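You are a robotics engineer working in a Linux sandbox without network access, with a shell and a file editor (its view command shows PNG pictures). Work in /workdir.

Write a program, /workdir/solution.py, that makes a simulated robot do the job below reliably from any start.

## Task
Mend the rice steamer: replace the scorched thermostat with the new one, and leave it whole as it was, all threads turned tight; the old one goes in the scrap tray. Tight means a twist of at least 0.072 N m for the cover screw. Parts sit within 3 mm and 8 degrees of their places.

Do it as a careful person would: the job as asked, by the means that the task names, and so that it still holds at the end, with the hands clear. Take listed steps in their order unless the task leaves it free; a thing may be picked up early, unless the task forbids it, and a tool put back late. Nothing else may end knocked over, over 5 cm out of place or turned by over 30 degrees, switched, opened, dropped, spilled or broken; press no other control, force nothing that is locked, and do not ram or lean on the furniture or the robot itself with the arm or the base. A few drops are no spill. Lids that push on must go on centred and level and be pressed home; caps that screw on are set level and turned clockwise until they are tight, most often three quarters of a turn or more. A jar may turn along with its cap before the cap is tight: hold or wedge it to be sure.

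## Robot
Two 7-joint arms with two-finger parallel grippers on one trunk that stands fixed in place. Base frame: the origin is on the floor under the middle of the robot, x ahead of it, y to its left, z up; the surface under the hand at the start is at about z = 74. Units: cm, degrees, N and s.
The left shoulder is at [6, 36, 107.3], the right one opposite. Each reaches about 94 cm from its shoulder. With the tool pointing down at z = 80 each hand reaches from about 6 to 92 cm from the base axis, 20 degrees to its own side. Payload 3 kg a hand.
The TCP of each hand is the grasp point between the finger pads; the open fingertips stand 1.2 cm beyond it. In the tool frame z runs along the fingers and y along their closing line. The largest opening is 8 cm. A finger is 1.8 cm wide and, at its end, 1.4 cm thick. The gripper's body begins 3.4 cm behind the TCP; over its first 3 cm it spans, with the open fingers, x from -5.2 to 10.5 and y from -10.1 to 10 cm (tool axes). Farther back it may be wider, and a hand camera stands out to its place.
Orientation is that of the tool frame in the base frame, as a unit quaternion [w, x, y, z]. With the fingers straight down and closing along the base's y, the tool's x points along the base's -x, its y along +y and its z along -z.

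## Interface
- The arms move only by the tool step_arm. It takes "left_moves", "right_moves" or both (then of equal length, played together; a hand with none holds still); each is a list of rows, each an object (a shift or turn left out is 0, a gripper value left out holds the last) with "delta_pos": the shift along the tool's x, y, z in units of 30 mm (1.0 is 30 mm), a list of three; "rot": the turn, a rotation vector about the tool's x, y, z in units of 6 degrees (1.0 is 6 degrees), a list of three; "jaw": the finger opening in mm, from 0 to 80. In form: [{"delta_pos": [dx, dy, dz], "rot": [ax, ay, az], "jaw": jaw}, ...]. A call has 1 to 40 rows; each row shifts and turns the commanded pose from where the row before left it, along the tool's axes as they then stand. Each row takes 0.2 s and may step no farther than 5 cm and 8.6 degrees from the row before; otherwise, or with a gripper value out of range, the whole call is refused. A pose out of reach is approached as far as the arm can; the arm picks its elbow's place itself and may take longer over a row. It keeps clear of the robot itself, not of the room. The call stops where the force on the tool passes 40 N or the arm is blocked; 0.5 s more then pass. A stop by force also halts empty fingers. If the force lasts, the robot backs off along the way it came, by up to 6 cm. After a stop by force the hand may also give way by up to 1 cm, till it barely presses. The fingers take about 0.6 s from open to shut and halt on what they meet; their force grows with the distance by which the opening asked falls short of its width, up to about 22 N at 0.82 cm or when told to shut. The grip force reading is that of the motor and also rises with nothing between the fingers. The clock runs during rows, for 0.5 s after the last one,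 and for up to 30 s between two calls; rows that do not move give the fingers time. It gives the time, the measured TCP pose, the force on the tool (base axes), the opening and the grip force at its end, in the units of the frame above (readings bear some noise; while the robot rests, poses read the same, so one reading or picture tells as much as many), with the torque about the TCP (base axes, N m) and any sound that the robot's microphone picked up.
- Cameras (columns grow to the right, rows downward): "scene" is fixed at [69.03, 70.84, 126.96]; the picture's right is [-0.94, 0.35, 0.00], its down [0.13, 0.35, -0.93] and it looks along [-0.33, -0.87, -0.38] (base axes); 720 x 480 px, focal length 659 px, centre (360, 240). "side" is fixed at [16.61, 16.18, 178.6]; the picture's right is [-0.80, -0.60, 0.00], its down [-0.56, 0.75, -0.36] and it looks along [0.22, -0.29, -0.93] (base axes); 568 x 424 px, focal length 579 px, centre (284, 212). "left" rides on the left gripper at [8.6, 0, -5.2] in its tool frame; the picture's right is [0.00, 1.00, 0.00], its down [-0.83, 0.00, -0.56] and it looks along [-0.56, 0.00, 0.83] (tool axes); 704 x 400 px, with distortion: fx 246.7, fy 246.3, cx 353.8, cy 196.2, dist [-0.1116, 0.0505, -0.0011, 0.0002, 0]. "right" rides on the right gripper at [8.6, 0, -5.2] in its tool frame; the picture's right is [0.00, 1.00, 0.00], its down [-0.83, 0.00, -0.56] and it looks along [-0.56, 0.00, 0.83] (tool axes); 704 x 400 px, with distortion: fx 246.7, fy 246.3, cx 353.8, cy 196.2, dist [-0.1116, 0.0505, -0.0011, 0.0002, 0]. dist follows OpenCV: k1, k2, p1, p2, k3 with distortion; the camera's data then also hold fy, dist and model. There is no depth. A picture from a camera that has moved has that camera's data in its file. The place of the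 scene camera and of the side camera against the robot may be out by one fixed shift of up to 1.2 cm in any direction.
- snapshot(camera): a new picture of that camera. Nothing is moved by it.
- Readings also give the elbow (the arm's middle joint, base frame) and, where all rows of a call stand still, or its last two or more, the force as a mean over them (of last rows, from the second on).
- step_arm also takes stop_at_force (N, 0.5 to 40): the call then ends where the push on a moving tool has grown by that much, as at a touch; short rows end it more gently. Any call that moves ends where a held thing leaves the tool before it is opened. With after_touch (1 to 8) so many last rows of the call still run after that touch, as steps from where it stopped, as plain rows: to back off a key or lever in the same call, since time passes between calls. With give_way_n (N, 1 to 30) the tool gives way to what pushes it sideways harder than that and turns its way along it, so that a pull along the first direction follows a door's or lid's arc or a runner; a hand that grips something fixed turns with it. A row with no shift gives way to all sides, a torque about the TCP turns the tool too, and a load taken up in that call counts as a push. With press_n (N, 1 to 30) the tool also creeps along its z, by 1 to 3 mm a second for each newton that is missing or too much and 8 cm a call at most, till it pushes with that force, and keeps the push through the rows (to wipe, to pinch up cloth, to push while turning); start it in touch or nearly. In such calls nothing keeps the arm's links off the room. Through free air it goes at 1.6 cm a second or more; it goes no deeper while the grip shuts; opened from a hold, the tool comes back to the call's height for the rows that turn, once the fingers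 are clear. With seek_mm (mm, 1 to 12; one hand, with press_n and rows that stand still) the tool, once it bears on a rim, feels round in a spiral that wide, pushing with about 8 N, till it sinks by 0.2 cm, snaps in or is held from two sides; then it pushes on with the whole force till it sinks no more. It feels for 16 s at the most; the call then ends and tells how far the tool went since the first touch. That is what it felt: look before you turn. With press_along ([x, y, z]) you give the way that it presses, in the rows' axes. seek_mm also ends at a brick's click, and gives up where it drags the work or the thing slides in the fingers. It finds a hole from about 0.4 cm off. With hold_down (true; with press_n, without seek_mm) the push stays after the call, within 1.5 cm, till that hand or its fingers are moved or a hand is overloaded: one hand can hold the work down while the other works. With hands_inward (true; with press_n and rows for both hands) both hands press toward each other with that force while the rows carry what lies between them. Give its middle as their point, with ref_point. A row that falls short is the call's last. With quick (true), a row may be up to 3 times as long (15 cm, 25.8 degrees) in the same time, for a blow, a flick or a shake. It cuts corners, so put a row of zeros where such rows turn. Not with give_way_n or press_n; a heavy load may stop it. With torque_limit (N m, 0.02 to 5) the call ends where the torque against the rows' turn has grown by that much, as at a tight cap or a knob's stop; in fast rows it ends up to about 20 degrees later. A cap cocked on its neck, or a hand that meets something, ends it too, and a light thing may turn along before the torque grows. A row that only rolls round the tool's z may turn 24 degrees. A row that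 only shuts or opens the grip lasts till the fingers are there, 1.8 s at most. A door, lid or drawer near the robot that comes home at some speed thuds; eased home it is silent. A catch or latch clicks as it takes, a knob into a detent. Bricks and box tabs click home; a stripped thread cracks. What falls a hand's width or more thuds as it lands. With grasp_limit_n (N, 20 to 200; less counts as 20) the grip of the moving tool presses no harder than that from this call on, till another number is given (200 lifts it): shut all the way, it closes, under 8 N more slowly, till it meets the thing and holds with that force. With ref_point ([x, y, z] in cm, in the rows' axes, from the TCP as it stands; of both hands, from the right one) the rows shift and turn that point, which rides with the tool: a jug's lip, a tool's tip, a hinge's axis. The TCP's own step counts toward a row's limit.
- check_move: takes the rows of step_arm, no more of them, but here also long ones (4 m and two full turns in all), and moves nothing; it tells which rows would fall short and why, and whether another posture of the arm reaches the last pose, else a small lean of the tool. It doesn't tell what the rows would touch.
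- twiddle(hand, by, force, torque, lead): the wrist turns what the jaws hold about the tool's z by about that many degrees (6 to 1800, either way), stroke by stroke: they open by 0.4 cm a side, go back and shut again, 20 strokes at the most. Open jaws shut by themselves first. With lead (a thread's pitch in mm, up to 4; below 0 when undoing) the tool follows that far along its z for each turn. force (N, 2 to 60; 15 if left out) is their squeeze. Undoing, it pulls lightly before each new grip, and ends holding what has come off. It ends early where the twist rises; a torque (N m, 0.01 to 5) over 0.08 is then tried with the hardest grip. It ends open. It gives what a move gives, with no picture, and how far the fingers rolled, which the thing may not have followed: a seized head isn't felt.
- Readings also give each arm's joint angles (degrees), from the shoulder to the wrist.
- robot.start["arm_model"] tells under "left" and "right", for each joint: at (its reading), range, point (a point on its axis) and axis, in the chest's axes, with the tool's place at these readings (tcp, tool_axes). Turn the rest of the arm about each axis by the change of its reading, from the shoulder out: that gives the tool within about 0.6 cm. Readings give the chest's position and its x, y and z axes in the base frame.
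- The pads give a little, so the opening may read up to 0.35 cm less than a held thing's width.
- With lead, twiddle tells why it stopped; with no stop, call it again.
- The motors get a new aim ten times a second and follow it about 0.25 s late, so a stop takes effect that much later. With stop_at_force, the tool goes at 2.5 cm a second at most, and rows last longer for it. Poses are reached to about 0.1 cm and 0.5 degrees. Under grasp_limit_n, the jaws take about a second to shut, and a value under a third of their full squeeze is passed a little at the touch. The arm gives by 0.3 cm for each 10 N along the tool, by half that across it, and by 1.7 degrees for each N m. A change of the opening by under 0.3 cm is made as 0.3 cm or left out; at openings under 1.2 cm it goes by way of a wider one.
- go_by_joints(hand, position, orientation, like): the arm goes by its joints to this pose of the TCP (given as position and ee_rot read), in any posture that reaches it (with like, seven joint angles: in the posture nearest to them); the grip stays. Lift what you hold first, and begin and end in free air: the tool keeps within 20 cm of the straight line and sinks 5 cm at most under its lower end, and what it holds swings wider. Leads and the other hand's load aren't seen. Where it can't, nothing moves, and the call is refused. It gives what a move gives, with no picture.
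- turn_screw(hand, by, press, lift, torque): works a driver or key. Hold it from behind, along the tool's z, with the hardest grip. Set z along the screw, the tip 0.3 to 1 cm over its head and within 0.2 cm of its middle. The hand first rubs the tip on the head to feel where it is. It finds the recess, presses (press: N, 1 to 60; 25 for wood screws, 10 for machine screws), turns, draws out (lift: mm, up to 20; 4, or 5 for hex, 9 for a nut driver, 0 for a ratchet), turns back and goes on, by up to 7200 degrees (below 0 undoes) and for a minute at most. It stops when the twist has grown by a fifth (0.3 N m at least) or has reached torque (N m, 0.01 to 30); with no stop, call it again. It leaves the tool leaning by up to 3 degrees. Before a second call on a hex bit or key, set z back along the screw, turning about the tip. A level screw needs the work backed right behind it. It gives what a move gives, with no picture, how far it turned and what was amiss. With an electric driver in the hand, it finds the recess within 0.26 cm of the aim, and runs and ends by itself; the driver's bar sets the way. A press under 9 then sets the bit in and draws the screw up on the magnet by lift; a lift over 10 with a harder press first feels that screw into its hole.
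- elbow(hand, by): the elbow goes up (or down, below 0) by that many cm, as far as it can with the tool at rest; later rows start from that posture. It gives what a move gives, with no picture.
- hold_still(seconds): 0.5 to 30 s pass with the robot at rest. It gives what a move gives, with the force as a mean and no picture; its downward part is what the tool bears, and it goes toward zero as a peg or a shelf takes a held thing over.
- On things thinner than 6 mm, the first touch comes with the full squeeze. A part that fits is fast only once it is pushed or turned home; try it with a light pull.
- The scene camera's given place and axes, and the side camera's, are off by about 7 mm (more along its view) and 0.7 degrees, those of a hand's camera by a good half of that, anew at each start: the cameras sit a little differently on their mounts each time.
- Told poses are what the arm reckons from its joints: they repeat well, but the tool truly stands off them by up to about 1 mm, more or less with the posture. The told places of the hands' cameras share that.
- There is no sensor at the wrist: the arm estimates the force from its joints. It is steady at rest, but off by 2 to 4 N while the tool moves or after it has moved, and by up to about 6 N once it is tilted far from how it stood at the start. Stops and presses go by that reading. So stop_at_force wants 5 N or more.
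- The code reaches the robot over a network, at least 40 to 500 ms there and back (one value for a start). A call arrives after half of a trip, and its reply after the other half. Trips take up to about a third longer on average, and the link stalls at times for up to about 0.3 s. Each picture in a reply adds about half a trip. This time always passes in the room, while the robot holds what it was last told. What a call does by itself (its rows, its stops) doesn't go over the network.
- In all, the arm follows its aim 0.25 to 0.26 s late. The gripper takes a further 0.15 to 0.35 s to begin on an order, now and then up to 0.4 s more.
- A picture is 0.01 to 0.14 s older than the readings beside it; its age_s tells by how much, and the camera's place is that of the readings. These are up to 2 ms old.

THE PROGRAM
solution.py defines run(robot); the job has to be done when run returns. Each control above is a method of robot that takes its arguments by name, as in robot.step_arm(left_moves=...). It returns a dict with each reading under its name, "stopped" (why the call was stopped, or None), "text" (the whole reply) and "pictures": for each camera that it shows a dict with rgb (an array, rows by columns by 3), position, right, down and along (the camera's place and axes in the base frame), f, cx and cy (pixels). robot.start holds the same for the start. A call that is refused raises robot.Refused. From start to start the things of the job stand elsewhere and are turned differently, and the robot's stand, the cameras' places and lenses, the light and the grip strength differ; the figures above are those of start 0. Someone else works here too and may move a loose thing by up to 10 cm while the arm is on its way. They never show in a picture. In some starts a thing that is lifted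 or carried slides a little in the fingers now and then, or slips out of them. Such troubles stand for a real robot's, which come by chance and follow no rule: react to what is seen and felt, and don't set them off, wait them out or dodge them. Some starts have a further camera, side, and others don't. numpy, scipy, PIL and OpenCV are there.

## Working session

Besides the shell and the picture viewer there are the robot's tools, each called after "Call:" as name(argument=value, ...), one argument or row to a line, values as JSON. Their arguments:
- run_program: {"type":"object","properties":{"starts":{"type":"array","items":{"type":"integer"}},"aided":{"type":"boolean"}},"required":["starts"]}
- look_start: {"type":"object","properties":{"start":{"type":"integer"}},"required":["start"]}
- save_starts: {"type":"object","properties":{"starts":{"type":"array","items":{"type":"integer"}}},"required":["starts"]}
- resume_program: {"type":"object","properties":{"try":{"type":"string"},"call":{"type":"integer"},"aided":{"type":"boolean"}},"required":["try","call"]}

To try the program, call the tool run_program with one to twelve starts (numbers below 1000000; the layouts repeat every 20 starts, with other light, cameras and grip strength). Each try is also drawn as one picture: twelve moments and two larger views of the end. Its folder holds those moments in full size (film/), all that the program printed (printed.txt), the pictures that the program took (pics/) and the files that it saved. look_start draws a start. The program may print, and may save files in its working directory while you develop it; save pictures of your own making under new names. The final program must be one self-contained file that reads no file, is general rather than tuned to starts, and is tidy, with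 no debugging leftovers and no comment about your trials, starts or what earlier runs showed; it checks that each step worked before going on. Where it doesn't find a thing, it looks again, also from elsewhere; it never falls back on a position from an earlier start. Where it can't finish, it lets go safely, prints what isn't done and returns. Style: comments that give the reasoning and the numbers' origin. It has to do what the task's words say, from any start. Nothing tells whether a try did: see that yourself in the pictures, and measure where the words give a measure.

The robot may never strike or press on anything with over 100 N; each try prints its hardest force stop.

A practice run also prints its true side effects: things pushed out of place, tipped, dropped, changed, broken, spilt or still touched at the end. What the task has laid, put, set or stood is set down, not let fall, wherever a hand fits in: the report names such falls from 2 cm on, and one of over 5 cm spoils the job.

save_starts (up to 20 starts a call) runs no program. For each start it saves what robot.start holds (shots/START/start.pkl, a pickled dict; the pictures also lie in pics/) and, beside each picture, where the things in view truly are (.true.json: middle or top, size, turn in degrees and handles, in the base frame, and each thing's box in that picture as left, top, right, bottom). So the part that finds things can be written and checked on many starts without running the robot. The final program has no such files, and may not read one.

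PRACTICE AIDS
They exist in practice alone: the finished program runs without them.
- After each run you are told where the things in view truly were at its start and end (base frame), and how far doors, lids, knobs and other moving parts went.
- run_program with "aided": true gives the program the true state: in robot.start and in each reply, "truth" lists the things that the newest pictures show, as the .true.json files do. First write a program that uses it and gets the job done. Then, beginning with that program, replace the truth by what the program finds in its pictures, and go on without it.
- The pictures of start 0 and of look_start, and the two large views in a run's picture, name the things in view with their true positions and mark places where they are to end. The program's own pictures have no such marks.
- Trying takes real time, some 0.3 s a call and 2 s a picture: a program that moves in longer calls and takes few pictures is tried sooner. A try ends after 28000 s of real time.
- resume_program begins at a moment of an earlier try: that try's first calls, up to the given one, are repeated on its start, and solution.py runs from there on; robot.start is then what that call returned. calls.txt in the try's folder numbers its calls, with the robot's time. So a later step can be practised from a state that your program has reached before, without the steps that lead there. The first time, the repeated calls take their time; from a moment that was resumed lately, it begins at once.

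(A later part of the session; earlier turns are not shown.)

```bash
cd /workdir && cat src/head.py src/things.py
```

```text
"""Mends the rice steamer: swaps its scorched thermostat for the new one.

The steamer stands upside down on a wooden board. Under its screwed cover lie, from the top, a
switch lever, a spring and the thermostat. Everything is located with the two hand cameras, and
heights are confirmed by touch.

Poses are 4 x 4 matrices in the base frame (cm, degrees), but z counts from the top of the board.
"""
from collections import namedtuple
from contextlib import suppress

import cv2
import numpy as np
from numpy.linalg import inv, norm
from scipy.spatial.transform import Rotation


class Trouble(Exception):
    """The job cannot go on."""


class Mishap(Trouble):
    """A step went wrong in a way that starting it again may cure."""


class Halted(Mishap):
    """A hand did not get to where it was sent."""


class Stuck(Mishap):
    """The cover is still held fast."""


# ---------------------------------------------------------------- geometry
UP = np.array([0.0, 0.0, 1.0])
DOWN = np.diag([-1.0, 1.0, -1.0])  # fingers straight down, closing along y


def turn(axis, degrees):
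    return Rotation.from_euler(axis, degrees, degrees=True).as_matrix()


def rotvec(R):
    return Rotation.from_matrix(R).as_rotvec(degrees=True)


def rotmat(v):
    return Rotation.from_rotvec(v, degrees=True).as_matrix()


def wrap(degrees):
    return (degrees + 180.0) % 360.0 - 180.0


def heading(v):
    return np.degrees(np.arctan2(v[1], v[0]))


def lean(axis):
    return np.degrees(np.arccos(min(abs(axis[2]), 1.0)))


def at(p, z):
    return np.array([p[0], p[1], z])


def down(yaw):
    return turn("z", yaw) @ DOWN


def pose(p=(0, 0, 0), R=np.eye(3)):
    return np.vstack([np.column_stack([R, p]), [0, 0, 0, 1]])


def nudge(d):
    return pose(d[:3], rotmat(d[3:]))


def raised(T, height):
    return pose(height * UP) @ T


def spins(T, step):
    """T turned about its own z in steps, all the way round."""
    return [T @ pose(R=turn("z", yaw)) for yaw in range(0, 360, step)]


def near(A, B, distance, angle):
    return norm(A[:3, 3] - B[:3, 3]) < distance and norm(rotvec(A[:3, :3].T @ B[:3, :3])) < angle


def carry(T, points):
    return np.asarray(points, float) @ T[:3, :3].T + T[:3, 3]




# ---------------------------------------------------------------- the things
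# Sizes were taken off pictures. Each thing has its own axes, with z up as it rests.
def rounded(half_x, half_y, corner, heights):
    return np.vstack([drum(corner, heights, x * (half_x - corner), y * (half_y - corner), 16)
                      for x in (-1, 1) for y in (-1, 1)])


def barrel(stations, radii, squareness=2.0):
    """A body along x whose cross-section is a circle, or a rounded square."""
    a = np.arange(32) * np.pi / 16
    section = np.column_stack([np.cos(a), np.sin(a)])
    section /= norm(section, squareness, axis=1, keepdims=True)
    return np.vstack([np.column_stack([np.full(32, x), r * section]) for x, r in zip(stations, radii)])


# Open steamer: origin in the middle of its rim, the lever's pivot post toward -x. The pieces are
# the rim, the heating plate, the screw posts with their holes, and the guide pins.
RIM = 14.6
SCREWS = np.array([[0.0, 7.6, 0.0], [0.0, -7.6, 0.0]])
STEAMER = [Piece(drum(8.78, 0.0, sides=96), DARK),
           Piece(drum(9.22, 0.0, sides=96), -DARK, False, 0.3),
           Piece(drum(6.62, -4.1, sides=96), -DARK, False, 0.3),
           *(Piece(drum(0.65, 0.0, x, y), -DARK, False, 3.0) for x, y, _ in SCREWS),
           *(Piece(drum(0.22, 0.0, x, y), DARK, False, 2.0) for x, y, _ in SCREWS),
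           *(Piece(drum(0.5, -0.05, -s, s), -DARK, False, 2.0) for s in (5.4, -5.4))]

# Cover: origin in the middle of its top face. Disc, knob, vent slots and feet.
KNOB = 1.5
COVER = [Piece(drum(9.2, (0.0, -0.3), sides=96), DARK),
         Piece(drum(2.05, (0.0, KNOB)), UNSEEN, True),
         *(Piece(block((3.0, 4.9), (0.0,), (0.0,)) @ turn("z", a), STREAK) for a in range(0, 360, 15)),
         *(Piece(drum((0.8, 0.78), (0.0, 1.32), s * x, s * y), DARK, True, 0.5)
           for x, y in ((-7.2, 2.02), (-6.22, -4.2)) for s in (1, -1))]

# Lever: origin in the middle of its underside, the hole for the thermostat's stem toward +x.
LEVER = [Piece(rounded(4.71, 0.9, 0.4, (0.0, 0.23)), YELLOW),
         Piece(block((-2.25, 1.4), (-0.27, 0.27), (0.2, 1.2)), UNSEEN, True),
         *(Piece(drum(0.26, 0.1, x), -YELLOW, False, 2.0) for x in (-3.68, 3.3))]

# Thermostats and spring: origin in the middle of the underside. The new thermostat mirrors what
# is round it, but for its flat top, which is greyer than wood, and its green collar. The old one
# is dark brown, and its collar is black.
STEM = Piece(drum(0.28, (2.2, 3.9)), UNSEEN, True)
NEW = [Piece(drum(1.9, 1.8), -1.3 * YELLOW, False, 0.5), Piece(drum(0.97, (1.8, 2.1)), LEAF, True), STEM]
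OLD = [Piece(drum(1.9, (0.8, 1.8)), DARK + 0.6 * RUST), Piece(drum(0.97, (1.8, 2.1)), SOOT, True, 2.0), STEM]
SPRING = [Piece(drum(1.15, (0.05, 1.15)), STEEL)]

# After a fall: the spring as a bright ring on the dark cover or as a dark ring on the steamer's
# light heating plate, and the old thermostat on its side, its stem toward +x.
PLATE = pose(-4.1 * UP)
STRAY = [Piece(drum(1.2, (0.05, 1.15)), -2 * DARK), Piece(drum(0.9, 0.6), 2 * DARK)]
LOOSE = [piece._replace(tint=-piece.tint) for piece in STRAY]
TOPPLED = moved([Piece(drum(1.9, (0.0, 1.8)), RUST, True), Piece(drum(0.28, (2.3, 3.9)), RUST, True, 2.0)],
                pose((-0.9, 0, 1.9), turn("y", 90)))

# Driver: origin at the tip, which points along +x. Butt, grip, collar, shaft and blackened tip.
DRIVER = [Piece(barrel((-9.49, -9.29, -9.01, -8.56), (0.4, 1.09, 1.47, 1.6), 2.65), YELLOW, True),
          Piece(barrel((-8.56, -7.3, -6.34, -5.4), (1.6, 1.62, 1.54, 1.25), 2.65), DARK, True),
          Piece(barrel((-5.4, -4.48, -4.35), (1.25, 1.3, 1.23), 2.65), YELLOW, True),
          Piece(barrel((-4.35, -1.52), (0.27, 0.27)), UNSEEN, True),
          Piece(barrel((-1.52, -0.38, 0.0), (0.27, 0.27, 0.08)), DARK, True, 2.0)]

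# The scrap tray, and the two battens that keep the cover's captive screws off the board.
TRAY = [Piece(rounded(6.5, 5.5, 1.2, (0.0, 2.8)), -GREEN)]
BATTENS = [Piece(block((-5.5, 5.5), (y - 0.45, y + 0.45), (0.0, 0.9)), 2 * DARK) for y in (-5.5, 5.5)]

# The leaflet stands on the green table, 1.2 cm under the board's top, and leans back. This is its lowest strip.
SHEET = pose(-1.2 * UP, turn("y", 27))
LEAFLET = [Piece(carry(SHEET, block((0.0,), (-21.0, 21.0), (0.0, 7.0))), -GREEN - DARK)]

# The tops of what a hand must keep clear of: the steamer's body, switch panel and handles; the
# cover's knob, feet and screw heads; and the tray's walls.
BULK = [drum(9.3, 1.8), block((-11.4, -8.0), (-3.6, 3.6), (0.0,)), block((-2.8, 2.8), (-11.3, 11.3), (-9.0,))]
STUDS = [piece.cloud for piece in COVER if piece.hides] + [drum(0.5, 0.6, x, y) for x, y, _ in SCREWS]
WALLS = [block(s * np.array(xs), s * np.array(ys), (2.8,)) for s in (1, -1)
         for xs, ys in (((6.1, 6.5), (-5.5, 5.5)), ((-6.5, 6.5), (5.1, 5.5)))]

# What stands along the steamer's wall: the screw posts, the guide pins and the lever's pivot.
POSTS = np.array([(0.0, 7.6), (0.0, -7.6), (-5.4, 5.4), (5.4, -5.4), (-7.0, 0.0)])

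# A grip: the tool's pose in the thing's axes, the steps in which it may be turned about the
# thing's z, the opening on the way in, the thing's width, and the opening to ask for.
# Fingertips reach 1.2 cm past the TCP; the heights keep them just off what lies below.
Grip = namedtuple("Grip", "tool step jaw width ask", defaults=(0.0,))
ROUND = 15
BY_KNOB = Grip(pose((0, 0, 1.4), DOWN), ROUND, 5.6, 3.93)
BY_RIB = Grip(pose((-0.2, 0, 1.55), DOWN), 180, 1.6, 0.53)
BY_COILS = Grip(pose((0, 0, 1.37), DOWN), ROUND, 4.2, 2.36, 1.9)
BY_RIB_ENDS = Grip(pose((-0.42, 0, 1.55), down(90)), 180, 5.0, 3.62)
BY_BODY = Grip(pose((0, 0, 2.38), DOWN), ROUND, 4.8, 3.68)
BY_FOOT = Grip(pose((0, 0, 1.8), DOWN), ROUND, 4.8, 3.68)
BY_FLANKS = Grip(pose((0, 0, 2.3), DOWN), 180, 5.2, 3.68)
BY_SHAFT = Grip(pose((-1.85, 0, 0.44), turn("x", 180)), 360, 2.6, 0.53)
BY_WAIST = Grip(pose((-7.4, 0, 0.2), turn("x", 180)), 360, 5.0, 3.32)  # 3.1 over flats, 3.55 over edges
BY_HANDLE = Grip(pose((-7.4, 0, 0), turn("x", -90) @ turn("y", 90)), 360, 6.0, 3.1)


def leaning(grip, angle):
    """The grip with the hand leant toward its camera. At 30 degrees the camera just clears the
    board, and the hand's back is 3 cm farther from a wall. The fingertips' corners keep their height."""
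    tips = (1.2 - 0.9 * np.sin(np.radians(angle))) * UP
    return grip._replace(tool=grip.tool @ pose(tips, turn("y", -angle)) @ pose(-1.2 * UP))


LEVER_GRIPS = [leaning(grip, angle) for angle in (0, 10, 20, 30) for grip in (BY_RIB, BY_RIB_ENDS)]
SPRING_GRIPS = [leaning(BY_COILS, angle) for angle in (0, 10, 20, 30)]
THERMOSTAT_GRIPS = [BY_BODY] + [leaning(BY_FOOT, angle) for angle in (10, 20, 30)]
DRIVER_GRIPS = [leaning(grip._replace(tool=tool), angle) for angle in (0, 20)
                for grip in (BY_SHAFT, BY_WAIST) for tool in spins(grip.tool, 180)]

# One way in which a thing may be met. period: the turn after which it looks the same. sure: the
# share of its outline that must lie on edges for it to count as found; the plainer the outline,
# the more of it chance edges meet. grips: its usual grip, then those for tight places. rest: how
# it lies on the board, if it is met there. seat: its pose in the steamer.
Form = namedtuple("Form", "shape period sure grips rest seat", defaults=((), pose(), None))


class Thing:
    """Something on the board, with the form and the pose T in which it was last seen."""

    def __init__(self, name, *forms):
        self.name, self.forms = name, forms
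        self.assume(forms[0], None)

    def assume(self, form, T):
        self.shape, self.period, self.sure, self.grips, self.rest, self.seat = form
        self.T = T

    @property
    def p(self):
        return self.T[:3, 3]

    @property
    def cloud(self):
        return np.vstack([piece.cloud for piece in self.shape])
```

```bash
cd /workdir && sed -n 278,372p src/job.py
```

```text
        arm.release(HOVER)
        thing.T = self.resting(thing)

    def set_aside(self, arm):
        """Puts the load down on the board, from where it can be gripped afresh."""
        if arm.load is self.cover:
            goal = self.roomiest([T @ self.cover.rest @ inv(arm.hold) for T in spins(self.battens.T, 180)], self.cover)
        elif arm.load is self.driver:
            goal = self.driver_place @ inv(arm.hold)
        else:
            goal = self.free_spot(arm)
        self.set_down(arm, goal)

    def check_hold(self, arm, doubt):
        """Looks how the load sits in the fingers. Changes under `doubt` are the fit's own noise."""
        view, thing = arm.look(), arm.load
        T, support = refit(view, moved(thing.shape, arm.hold), view.tool, SLIP)
        hold = inv(view.tool) @ T @ arm.hold
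        if support < 0.45 or lean(hold[:3, 2]) > 5.0:
            self.set_aside(arm)
            raise Mishap(f"the {thing.name} has swung in the fingers")
        if np.abs(carry(hold, thing.cloud) - carry(arm.hold, thing.cloud)).max() > doubt:
            arm.hold = hold

    def seat_goal(self, thing, hold):
        return self.roomiest([T @ inv(hold) for T in spins(self.steamer.T @ thing.seat, thing.period)], thing)

    def feel_in(self, arm):
        """Lowers the load into its seat. On a pin or a rim it stands 0.7 cm high or more; it goes
        slowly, because each hard touch there would tilt it in the fingers."""
        seat = self.seat_goal(arm.load, arm.hold)
        arm.move(raised(seat, 2.5))
        for feeler in FEELERS:
            goal = seat @ feeler
            arm.move(raised(goal, 1.3), 0.5)
            arm.settle(raised(goal, 1.3))
            if arm.touch(raised(goal, -0.5), 0.08) and arm.p[2] < goal[2, 3] + 0.35:
                return True
        return False

    def seat(self, arm):
        thing = arm.load
        if not self.feel_in(arm):
            self.set_aside(arm)
            raise Mishap(f"the {thing.name} does not go into its seat")
        arm.release(HOVER)
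        view, placed = arm.look(), self.resting(thing)
        thing.T, support, _ = fit([view], self.looks(thing), placed, (0.3, 0.3, 0, 0, 0, 2))
        if support < thing.sure or not near(thing.T, placed, 0.35, 4.0):
            raise Mishap(f"the {thing.name} has not stayed in its seat")

    # ------------------------------------------------------------ the driver
    def hand_over(self, giver, taker, grip):
        """The driver lies flat but must be held from behind, so it goes by way of both hands."""
        giver.travel(MEETING @ inv(giver.hold), height=HIGH)
        taker.travel(MEETING @ grip.tool @ pose(-7.5 * UP), grip.jaw, HIGH)
        T, support = refit(taker.look(), moved(DRIVER, giver.hold), giver.T, SLIP)
        if support < 0.5:
            taker.park()
            if giver is self.right:
                self.set_aside(giver)
            raise Mishap("the screwdriver is not seen in the other hand")
        self.driver.T = T @ giver.hold
        taker.grasp(self.driver, grip, self.driver.T @ grip.tool)
        giver.release(8.0)
        giver.park()

    def fetch_driver(self):
        if self.left.load is self.driver:
            return
        self.pick(self.right, self.driver)
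        if self.driver_place is None:
            self.driver_place = self.driver.T
        self.hand_over(self.right, self.left, BY_HANDLE)

    def return_driver(self):
        if self.left.load is self.driver:
            self.hand_over(self.left, self.right, BY_SHAFT)
        self.pick(self.right, self.driver)
        self.set_aside(self.right)
        self.find(self.right, self.driver)
        if not near(self.driver.T, self.driver_place, 2.0, 15.0):
            raise Mishap("the screwdriver has rolled off its place")
        self.driver_place = None

    def over_screw(self, point, tip, height):
        """The upright tool pose that sets the tip this high over a point of the cover."""
        return raised(pose(carry(self.cover.T, point), down(self.left.yaw)) @ pose(-tip), height)

    def gauge_driver(self, place):
        """Measures the driver in the left hand. Its black tip shows only against the light
        board, and how far it sticks out is felt on the cover, next to the screw."""
        left = self.left
        left.travel(pose(self.site + (-3, 14, HIGH), DOWN), height=HIGH)
        view = left.look()
```

```bash
cd /workdir && cat src/arm.py src/see.py
```

```text
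# ---------------------------------------------------------------- moving
SAFE = 22.0  # TCP height at which fingers and small loads pass over the steamer
HIGH = 27.0  # the same with the driver hanging from the hand
SLANT = turn("y", 25) @ DOWN  # with the hand like this its camera looks almost straight down
STILL = [{}, {}]  # the arm follows 0.25 s late and creeps a little longer


class Arm:
    def __init__(self, robot, side):
        self.robot, self.side, self.reply = robot, side, robot.start
        model = robot.start["arm_model"][side]
        self.wrist_range = np.array(model["range"][6], float) + [12, -12]
        self.wrist_sense = np.sign(np.dot(model["axis"][6], model["tool_axes"][2]))
        self.shoulder = np.array(model["point"][0][:2])
        self.floor = 75.2  # the table at about 74 and the board on it; a touch refines this
        self.seat = inv(self.T) @ self.lens_pose(robot.start["pictures"][side])
        self.mount = np.zeros(6)
        self.load = self.hold = self.held_by = None  # the held thing, its pose in the tool, the grip

    def read(self, name):
        return np.array(self.reply[f"{self.side}_{name}"], float)

    @property
    def T(self):
        R = Rotation.from_quat(np.roll(self.read("ee_rot"), -1)).as_matrix()
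        return pose(self.read("position") - self.floor * UP, R)

    @property
    def p(self):
        return self.T[:3, 3]

    @property
    def yaw(self):
        return heading(-self.T[:3, 0])

    @property
    def gap(self):
        return float(self.read("opening"))

    @property
    def prised(self):
        """The load has twisted between the pads and holds them apart."""
        return self.gap > self.held_by.width + 0.25

    def lens_pose(self, picture):
        axes = np.column_stack([picture[k] for k in ("right", "down", "along")])
        return pose(picture["position"] - self.floor * UP, axes)

    def look(self):
        picture = self.robot.snapshot(camera=self.side)["pictures"][self.side]
        return View(picture, self.lens_pose(picture) @ inv(self.seat), self.seat, self.mount, self.gap)

    def roll_room(self, target=None):
        """How far the wrist can roll about the tool's z, here or over a target: (least, most)."""
        room = np.sort((self.wrist_range - self.read("joint angles")[6]) * self.wrist_sense)
        if target is not None:
            room -= heading(target[:2] - self.shoulder) - heading(self.p[:2] - self.shoulder)
        return room.tolist()

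    @staticmethod
    def roll_rows(angle, pace=22.0):
        n = int(abs(angle) / pace) + 1
        return [{"rot": [0, 0, angle / n / 6]} for _ in range(n)]

    @staticmethod
    def line_rows(A, B, pace=4.0):
        shift, spin = B[:3, 3] - A[:3, 3], rotvec(A[:3, :3].T @ B[:3, :3])
        n = int(max(norm(shift) / pace, norm(spin) / 8.0)) + 1
        return [{"delta_pos": (shift @ A[:3, :3] @ rotmat(spin * k / n) / n / 3).tolist(),
                 "rot": (spin / n / 6).tolist()} for k in range(n)]

    def play(self, rows, **options):
        """Runs the rows, and returns why they were stopped, if they were."""
        for i in range(0, len(rows), 40):
            self.reply = self.robot.step_arm(**{self.side + "_moves": rows[i:i + 40]}, **options)
            if self.load and self.gap < self.held_by.width - 0.3:
                raise Mishap(f"the {self.unload().name} slipped out of the fingers")
            if self.reply["stopped"]:
                break
        return self.reply["stopped"]

    def go(self, rows, goal, **options):
        stopped = self.play(rows + STILL, **options)
        if stopped and "blocked" in stopped:
            self.unwind()
        if stopped or not near(self.T, goal, 0.8, 4.0):
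            raise Halted(f"the {self.side} hand was stopped on its way")

    def move(self, goal, pace=4.0, **options):
        self.go(self.line_rows(self.T, goal, pace), goal, **options)

    def settle(self, goal, tries=2):
        """Takes out the millimetre by which a move misses its end."""
        for _ in range(tries):
            if not near(self.T, goal, 0.04, 0.35):
                self.move(goal)

    def travel(self, goal, jaw=None, height=SAFE):
        """Up, round by the way for which the wrist has room, across and down."""
        start, end = self.T, goal[:3, 3]
        rel = start[:3, :3].T @ goal[:3, :3]
        roll = heading([rel[0, 0] + rel[1, 1], rel[1, 0] - rel[0, 1]])
        least, most = self.roll_room(end)
        roll = min((roll, roll - 360, roll + 360), key=lambda r: max(least - r, r - most, 0) + abs(r) / 1e3)
        far = abs(roll) >= 20 or norm((end - self.p)[:2]) > 2.0
        height = height if far else max(self.p[2], end[2])
        top, over = (raised(T, max(height - T[2, 3], 0)) for T in (start, goal))
        rows = self.line_rows(start, top)
        if jaw is not None:
            rows[0]["jaw"] = 10.0 * jaw
        if far:
            self.go(rows + self.roll_rows(roll), top @ pose(R=turn("z", roll)))
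            self.unwind()
            self.move(over)
            if lean(goal[:3, 2]) < 30.0:  # leaning further, it is close to the other hand
                self.unwind()
        else:
            self.go(rows + self.line_rows(top, over), over)
        if abs(self.p[2] - end[2]) > 0.2:
            self.move(goal)

    def unwind(self):
        """Moves and rolls wind the first and third joints, which nearly share an axis, against
        each other, till the elbow swings out to a wall. This undoes it with the tool at rest."""
        _, tilt, swing = self.read("joint angles")[:3]
        if abs(tilt * np.sin(np.radians(swing))) > 8.0:  # the upper arm's lean to the side
            self.reply = self.robot.elbow(hand=self.side, by=30.0)
        joints = self.read("joint angles")
        if abs(joints[2]) > 30.0:
            joints[:3] = joints[0] + joints[2], joints[1] * np.cos(np.radians(joints[2])), 0.0
            with suppress(self.robot.Refused):
                self.reply = self.robot.go_by_joints(hand=self.side, position=self.read("position").tolist(),
                                                     orientation=self.read("ee_rot").tolist(), like=joints.tolist())

    def park(self):
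        """Out to the arm's own side, so far ahead that the upper arm stands upright: there are
        walls close behind the elbows and to the right of them."""
        goal = pose((55, 44 if self.side == "left" else -31, 28), down(self.yaw))
        if not near(self.T, goal, 2.0, 5.0):
            self.travel(goal, height=HIGH)

    def overlook(self, place):
        """Takes the camera, which is 6 cm behind the TCP, high over a place."""
        with suppress(Halted):  # at the end of the arm's reach, a place near by does as well
            self.travel(pose(at(place, 28) + (6, 0, 0), SLANT), height=HIGH)

    def touch(self, goal, pace=0.2):
        """Creeps toward the goal. True if it met something on the way. The force reading can
        stop a move in free air, so a touch must come twice in the same place."""
        for _ in range(6):
            before = self.p
            if not self.play(self.line_rows(self.T, goal, pace) + STILL, stop_at_force=5.0):
                return False
            if norm(self.p - before) < 0.15:
                break
        return True

    def jaws(self, width):
        self.play([{"jaw": 10.0 * width}, {}])

    def close(self, grip):
        """A thing that sits in a recess cannot yield to the fingers: they meet it softly, and the
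        hand then follows them sideways. (Openings under 1.2 cm cannot be crept up on.)"""
        before = self.T
        if grip.width > 1.2:
            self.jaws(grip.width + 0.1)
        self.jaws(grip.ask)
        self.play([{"delta_pos": [0, carry(inv(before), self.p)[1] / 3, 0]}])

    def grasp(self, thing, grip, goal):
        """Goes in along the fingers to the goal, and takes hold."""
        start = self.T
        try:
            self.move(goal @ pose(-2.5 * UP), stop_at_force=12.0)
            self.settle(goal @ pose(-2.5 * UP), 1)
            with suppress(Halted):  # fingertips that land on something low still reach the thing
                self.move(goal, 0.5, stop_at_force=8.0)
                self.settle(goal, 1)
            if not near(self.T, goal, 0.6, 4.0):
                raise Halted(f"the fingers were stopped short of the {thing.name}")
            self.close(grip)
            if abs(self.gap - grip.width) > 0.25:
                raise Mishap(f"the fingers did not close on the {thing.name}")
        except Mishap:
            self.jaws(grip.jaw)
            self.move(start, 2.0)
            raise
        # The pads centre the thing between them; along the other axes any miss stays.
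        miss = carry(inv(self.T), goal[:3, 3]) * [1, 0, 1]
        self.load, self.hold, self.held_by = thing, pose(miss) @ inv(goal) @ thing.T, grip

    def unload(self):
        thing, self.load = self.load, None
        thing.T = self.T @ self.hold
        return thing

    def release(self, back):
        """Opens and draws back along the fingers."""
        self.unload()
        self.jaws(self.held_by.jaw)
        self.move(self.T @ pose(-back * UP), 2.0)
# ---------------------------------------------------------------- seeing
# A thing's shape is a list of convex pieces. Each piece is a cloud of points and a tint: the way in
# which its colour differs from what surrounds it. A pose is found by pulling the pieces'
# outlines onto edges of that tint. Tints are ratios of colours, so light and cast drop out.
DARK = np.array([-1.0, -1.0, -1.0]) / 3
YELLOW = np.array([0.0, 1.5, -1.5])
GREEN = np.array([-1.0, 1.0, 0.0])
LEAF = np.array([-1.0, 0.5, -0.5])  # green against grey, whether lit or in shade
STEEL = np.array([-0.5, -2.3, 1.8])  # grey against wood, whether it glints or not
RUST = np.array([1.0, 0.0, -1.0])  # brown against grey, black, wood or red
SOOT = np.array([-1.0, -1.0, 2.0])  # black against brown
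STREAK = np.zeros(3)  # a thin line, dark in some lights and glinting in others
UNSEEN = None  # a piece that only hides others

Piece = namedtuple("Piece", "cloud tint hides weight", defaults=(False, 1.0))


def drum(radius, heights, x=0.0, y=0.0, sides=48):
    a = np.arange(sides) * 2 * np.pi / sides
    rings = np.broadcast_arrays(np.atleast_1d(radius), np.atleast_1d(heights))
    return np.vstack([np.column_stack([x + r * np.cos(a), y + r * np.sin(a), np.full(sides, z)])
                      for r, z in zip(*rings)])


def block(xs, ys, zs):
    return np.array([[x, y, z] for x in xs for y in ys for z in zs], float)


def moved(shape, T):
    return [piece._replace(cloud=carry(T, piece.cloud)) for piece in shape]


class View:
    """A hand camera's picture. `seat` is the camera's told pose in the tool frame, and `mount`
    the shift and turn from there to its true one."""

    def __init__(self, picture, tool, seat, mount, gap):
        self.rgb = cv2.GaussianBlur(picture["rgb"].astype(np.float32), (0, 0), 0.7)
        self.tool, self.seat, self.mount = tool, seat, mount
        self.focal = np.array([picture["f"], picture.get("fy", picture["f"])])
        self.centre = np.array([picture["cx"], picture["cy"]])
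        self.lens = picture.get("dist", np.zeros(5))
        self.clear = np.zeros(self.rgb.shape[:2], np.uint8)
        self.clear[3:-3, 3:-3] = 1
        for part in self.own_hand(gap):
            self.blank(self.clear, carry(tool, part))

    @staticmethod
    def own_hand(gap):
        """The gripper's body, fingertips and finger links, with a millimetre or two to spare."""
        yield block((-3.2, 3.2), np.linspace(-10, 10, 9), (-3.9,))
        for side in (-1, 1):
            yield block((-1.05, 1.05), side * (gap / 2 + np.array([-0.05, 1.55])), (1.3, -1.3))
            yield np.vstack([block((-1.05, 1.05), side * (gap / 2 + np.array([0.4, 1.6])), (-0.6,)),
                             block((-1.5, 1.5), side * (gap / 2 + np.array([0.3, 3.8])), (-4.2,))])

    def camera(self, mount=None):
        mount = self.mount if mount is None else mount
        return self.tool @ pose(self.seat[:3, 3] + mount[:3], rotmat(mount[3:]) @ self.seat[:3, :3])

    def flat(self, points, mount=None):
        """Where the points would lie in a picture without distortion, at unit focal length."""
        local = carry(inv(self.camera(mount)), points)
        return local[..., :2] / np.maximum(local[..., 2:], 0.1)

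    def pixels(self, points, mount=None):
        x, y = np.moveaxis(np.clip(self.flat(points, mount), -5, 5), -1, 0)
        k1, k2, p1, p2, k3 = self.lens
        r2 = x * x + y * y
        swell = 1 + r2 * (k1 + r2 * (k2 + r2 * k3))
        bent = [x * swell + 2 * p1 * x * y + p2 * (r2 + 2 * x * x),
                y * swell + 2 * p2 * x * y + p1 * (r2 + 2 * y * y)]
        return self.centre + self.focal * np.stack(bent, -1)

    def blank(self, mask, cloud):
        cv2.fillConvexPoly(mask, cv2.convexHull(np.round(self.pixels(cloud)).astype(np.int32)), 0)

    def hide(self, shape, T):
        """Leaves out the part of the picture that a held thing fills."""
        for piece in shape:
            self.blank(self.clear, carry(T, piece.cloud))
        self.clear = cv2.erode(self.clear, np.ones((5, 5), np.uint8))

    @staticmethod
    def sample(image, uv, mode=cv2.INTER_LINEAR):
        uv = np.clip(uv, -9, 9999).astype(np.float32)
        return cv2.remap(image, uv[..., 0], uv[..., 1], mode)

    def from_above(self, middle, half, cell):
        """The level square round `middle` as a map (rows along y): colours, and where it is in view."""
        steps = np.arange(-half, half + cell / 2, cell)
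        grid = middle + np.stack([*np.meshgrid(steps, steps), np.zeros((len(steps),) * 2)], -1)
        uv = self.pixels(grid)
        return grid, self.sample(self.rgb, uv), self.sample(self.clear, uv, cv2.INTER_NEAREST) > 0

    def outline(self, piece, T):
        """Points, about 3 px apart, on the piece's outline in this picture, and its outward normals."""
        cloud = carry(T, piece.cloud)
        flat = self.flat(cloud).astype(np.float32)
        ring = cv2.convexHull(flat, returnPoints=False)[:, 0]
        ring = np.append(ring, ring[0]) if len(ring) > 2 else ring
        run = np.append(0, np.cumsum(norm(np.diff(flat[ring], axis=0), axis=1))) * self.focal[0]
        count = int(np.clip(run[-1] / 3, 8, 300))
        marks = (np.arange(count) + 0.5) * run[-1] / count
        points, ahead = (np.column_stack([np.interp(marks + lead, run, c) for c in piece.cloud[ring].T])
                         for lead in (0, 0.2))
        along = self.pixels(carry(T, ahead)) - self.pixels(carry(T, points)) + 1e-9
        return points, along[:, ::-1] * [1, -1] / norm(along, axis=1, keepdims=True)

    def edges(self, shape, T, reach):
        """For each outline point in view: the best edge within `reach` px along its normal."""
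        eye = self.camera()[:3, 3]
        far = [norm(carry(T, piece.cloud.mean(0)) - eye) for piece in shape]
        rows = []
        for piece, own in zip(shape, far):
            if piece.tint is UNSEEN:
                continue
            points, normals = self.outline(piece, T)
            mask = self.clear.copy()
            for other, distance in zip(shape, far):
                if other.hides and distance < own:
                    self.blank(mask, carry(T, other.cloud))
            seen = self.sample(mask, self.pixels(carry(T, points))[None], cv2.INTER_NEAREST)[0] > 0
            marks = np.tile([*piece.tint, piece.weight], (len(points), 1))
            rows.append(np.column_stack([points, normals, marks])[seen])
        points, normals, tints, weights = np.split(np.vstack(rows), [3, 5, 8], axis=1)
        if not len(points):
            return points, normals, normals, weights[:, 0], weights[:, 0]
        uv = self.pixels(carry(T, points))
        steps = np.arange(-np.ceil(reach) - 3, np.ceil(reach) + 3.1, 0.5)
        across = uv[:, None] + steps[:, None] * normals[:, None]
        profile = sum(self.sample(self.rgb, across + k * normals[:, None, ::-1] * [1, -1]) for k in (-1, 0, 1)) / 3
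        profile /= profile.mean(1, keepdims=True) + 10  # the 10 keeps grain in the dark from counting
        fall = np.einsum("nkc,nc->nk", profile[:, 4:-6] - profile[:, 6:-4], tints)
        ridge = np.abs((profile[:, :-10] + profile[:, 10:]) / 2 - profile[:, 5:-5]).mean(2)
        answer = np.where(tints.any(1, keepdims=True), fall, ridge)
        steps, inner = steps[6:-6], answer[:, 1:-1]
        peaks = np.where((inner >= answer[:, :-2]) & (inner >= answer[:, 2:]), np.maximum(inner, 0), 0)
        best = np.argmax(peaks * np.exp(-(steps / reach) ** 2), axis=1)
        index = np.arange(len(best))
        before, top, after = (answer[index, best + k] for k in range(3))
        offset = steps[best] + np.clip(0.25 * (after - before) / (2 * top - before - after + 1e-9), -0.25, 0.25)
        # Grain makes edges of 0.02 or so; from 0.08 on an edge counts in full.
        trust = np.clip((peaks[index, best] - 0.02) / 0.06, 0, 1)
        return points, normals, uv + offset[:, None] * normals, trust, weights[:, 0]


def fit(views, shape, T, give, reach=8.0, mount_give=np.zeros(6)):
    """Refines the pose T. `give` is how far it may be off along and about its own axes (cm, degrees).
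    Returns the pose, the share of the outline that lies on edges, and the camera mount."""
    give, mount = np.append(give, mount_give).astype(float), views[0].mount
    free = give > 0
    x = np.zeros(free.sum())

    def state(x):
        d = np.zeros(12)
        d[free] = x * give[free]
        return T @ nudge(d[:6]), mount + d[6:]

    def misses(x):
        now, seat = state(x)
        return np.concatenate([np.sum((view.pixels(carry(now, points), seat) - uv) * normals, axis=1)
                               for view, (points, normals, uv, _, _) in zip(views, found)])

    for span in np.geomspace(reach, 2.0, 6):
        found = [view.edges(shape, state(x)[0], span) for view in views]
        trust, weight = (np.concatenate([f[k] for f in found]) for k in (3, 4))
        if len(trust) < 12:
            return T, 0.0, mount
        for _ in range(3):
            miss = misses(x)
            slope = np.column_stack([(misses(x + 0.01 * e) - miss) / 0.01 for e in np.eye(len(x))])
            pull = slope.T * trust * weight / (1 + (3 * miss / span) ** 2)
            x = x - np.linalg.solve(pull @ slope + np.eye(len(x)), pull @ miss + x)
        for view in views:
            view.mount = state(x)[1]
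    now, mount = state(x)
    # What is hidden doesn't count against a pose, unless that is over half of the outline.
    whole = sum(len(view.outline(piece, now)[0]) * piece.weight
                for view in views for piece in shape if piece.tint is not UNSEEN)
    return now, np.sum(weight * trust * (np.abs(misses(x)) < 1.2)) / max(weight.sum(), whole / 2), mount


def search(view, shape, T, radius, yaws, count):
    """Rough poses within `radius` of T, best first. A sketch of the shape, as the camera would
    see it at each yaw, is laid over a map of the picture's local contrasts."""
    cloud = np.vstack([piece.cloud for piece in shape]) @ T[:3, :3].T
    size = norm(cloud[:, :2], axis=1).max() + 2.5
    cell, level = max(0.12, size / 50), np.median(cloud[:, 2])
    n, m = int(size / cell), int(radius / cell)
    middle = T[:3, 3] + level * UP
    grid, colours, seen = view.from_above(middle, (n + m) * cell, cell)

    logs, known = np.log(colours + 10), seen[..., None].astype(np.float32)
    logs -= 0.7 * logs.mean(2, keepdims=True)  # shade changes brightness far more than hue
    around = cv2.GaussianBlur(np.dstack([logs * known, known]), (0, 0), 0.9 / cell)
    field = (logs - around[..., :3] / (around[..., 3:] + 1e-6)) * known
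    sight = middle - view.camera()[:3, 3]
    scores = []
    for yaw in yaws:
        sketch = np.zeros((2 * n + 1, 2 * n + 1, 3), np.float32)
        for piece in shape:
            if piece.tint is not UNSEEN:
                points = piece.cloud @ (turn("z", yaw) @ T[:3, :3]).T - level * UP
                shadow = (points - points[:, 2:] * sight / sight[2])[:, :2] / cell + n
                hull = cv2.convexHull(np.round(8 * shadow).astype(np.int32))
                sketch += cv2.fillConvexPoly(np.zeros_like(sketch), hull, piece.tint.tolist(), shift=3)
        halo = cv2.GaussianBlur(np.abs(sketch).sum(2), (0, 0), 0.5 / cell)
        clutter = cv2.matchTemplate((field ** 2).sum(2), halo / halo.sum(), cv2.TM_CCORR)
        scores.append(cv2.matchTemplate(field, sketch, cv2.TM_CCORR) / np.sqrt(clutter + 0.003))
    scores, away = np.array(scores), grid[n:-n, n:-n] - middle
    scores[:, norm(away, axis=2) > radius] = -np.inf
    poses = []
    for _ in range(count):
        k, i, j = np.unravel_index(np.argmax(scores), scores.shape)
        poses.append(pose(T[:3, 3] + away[i, j], turn("z", yaws[k]) @ T[:3, :3]))
        alike = np.abs(wrap(np.array(yaws) - yaws[k])) < 25
        scores[alike[:, None, None] & (norm(away - away[i, j], axis=2) < 1.5)] = -np.inf
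    return poses


def refit(view, shape, T, give, good=0.6):
    """Like fit, but starts afresh from either side while the outline is poorly met."""
    give = np.array(give, float)
    best = fit([view], shape, T, give)
    for d in [s * g for g in np.diag(give)[give > 0] for s in (0.7, -0.7)]:
        if best[1] >= good:
            break
        best = max(best, fit([view], shape, T @ nudge(d), give), key=lambda result: result[1])
    return best[:2]
```

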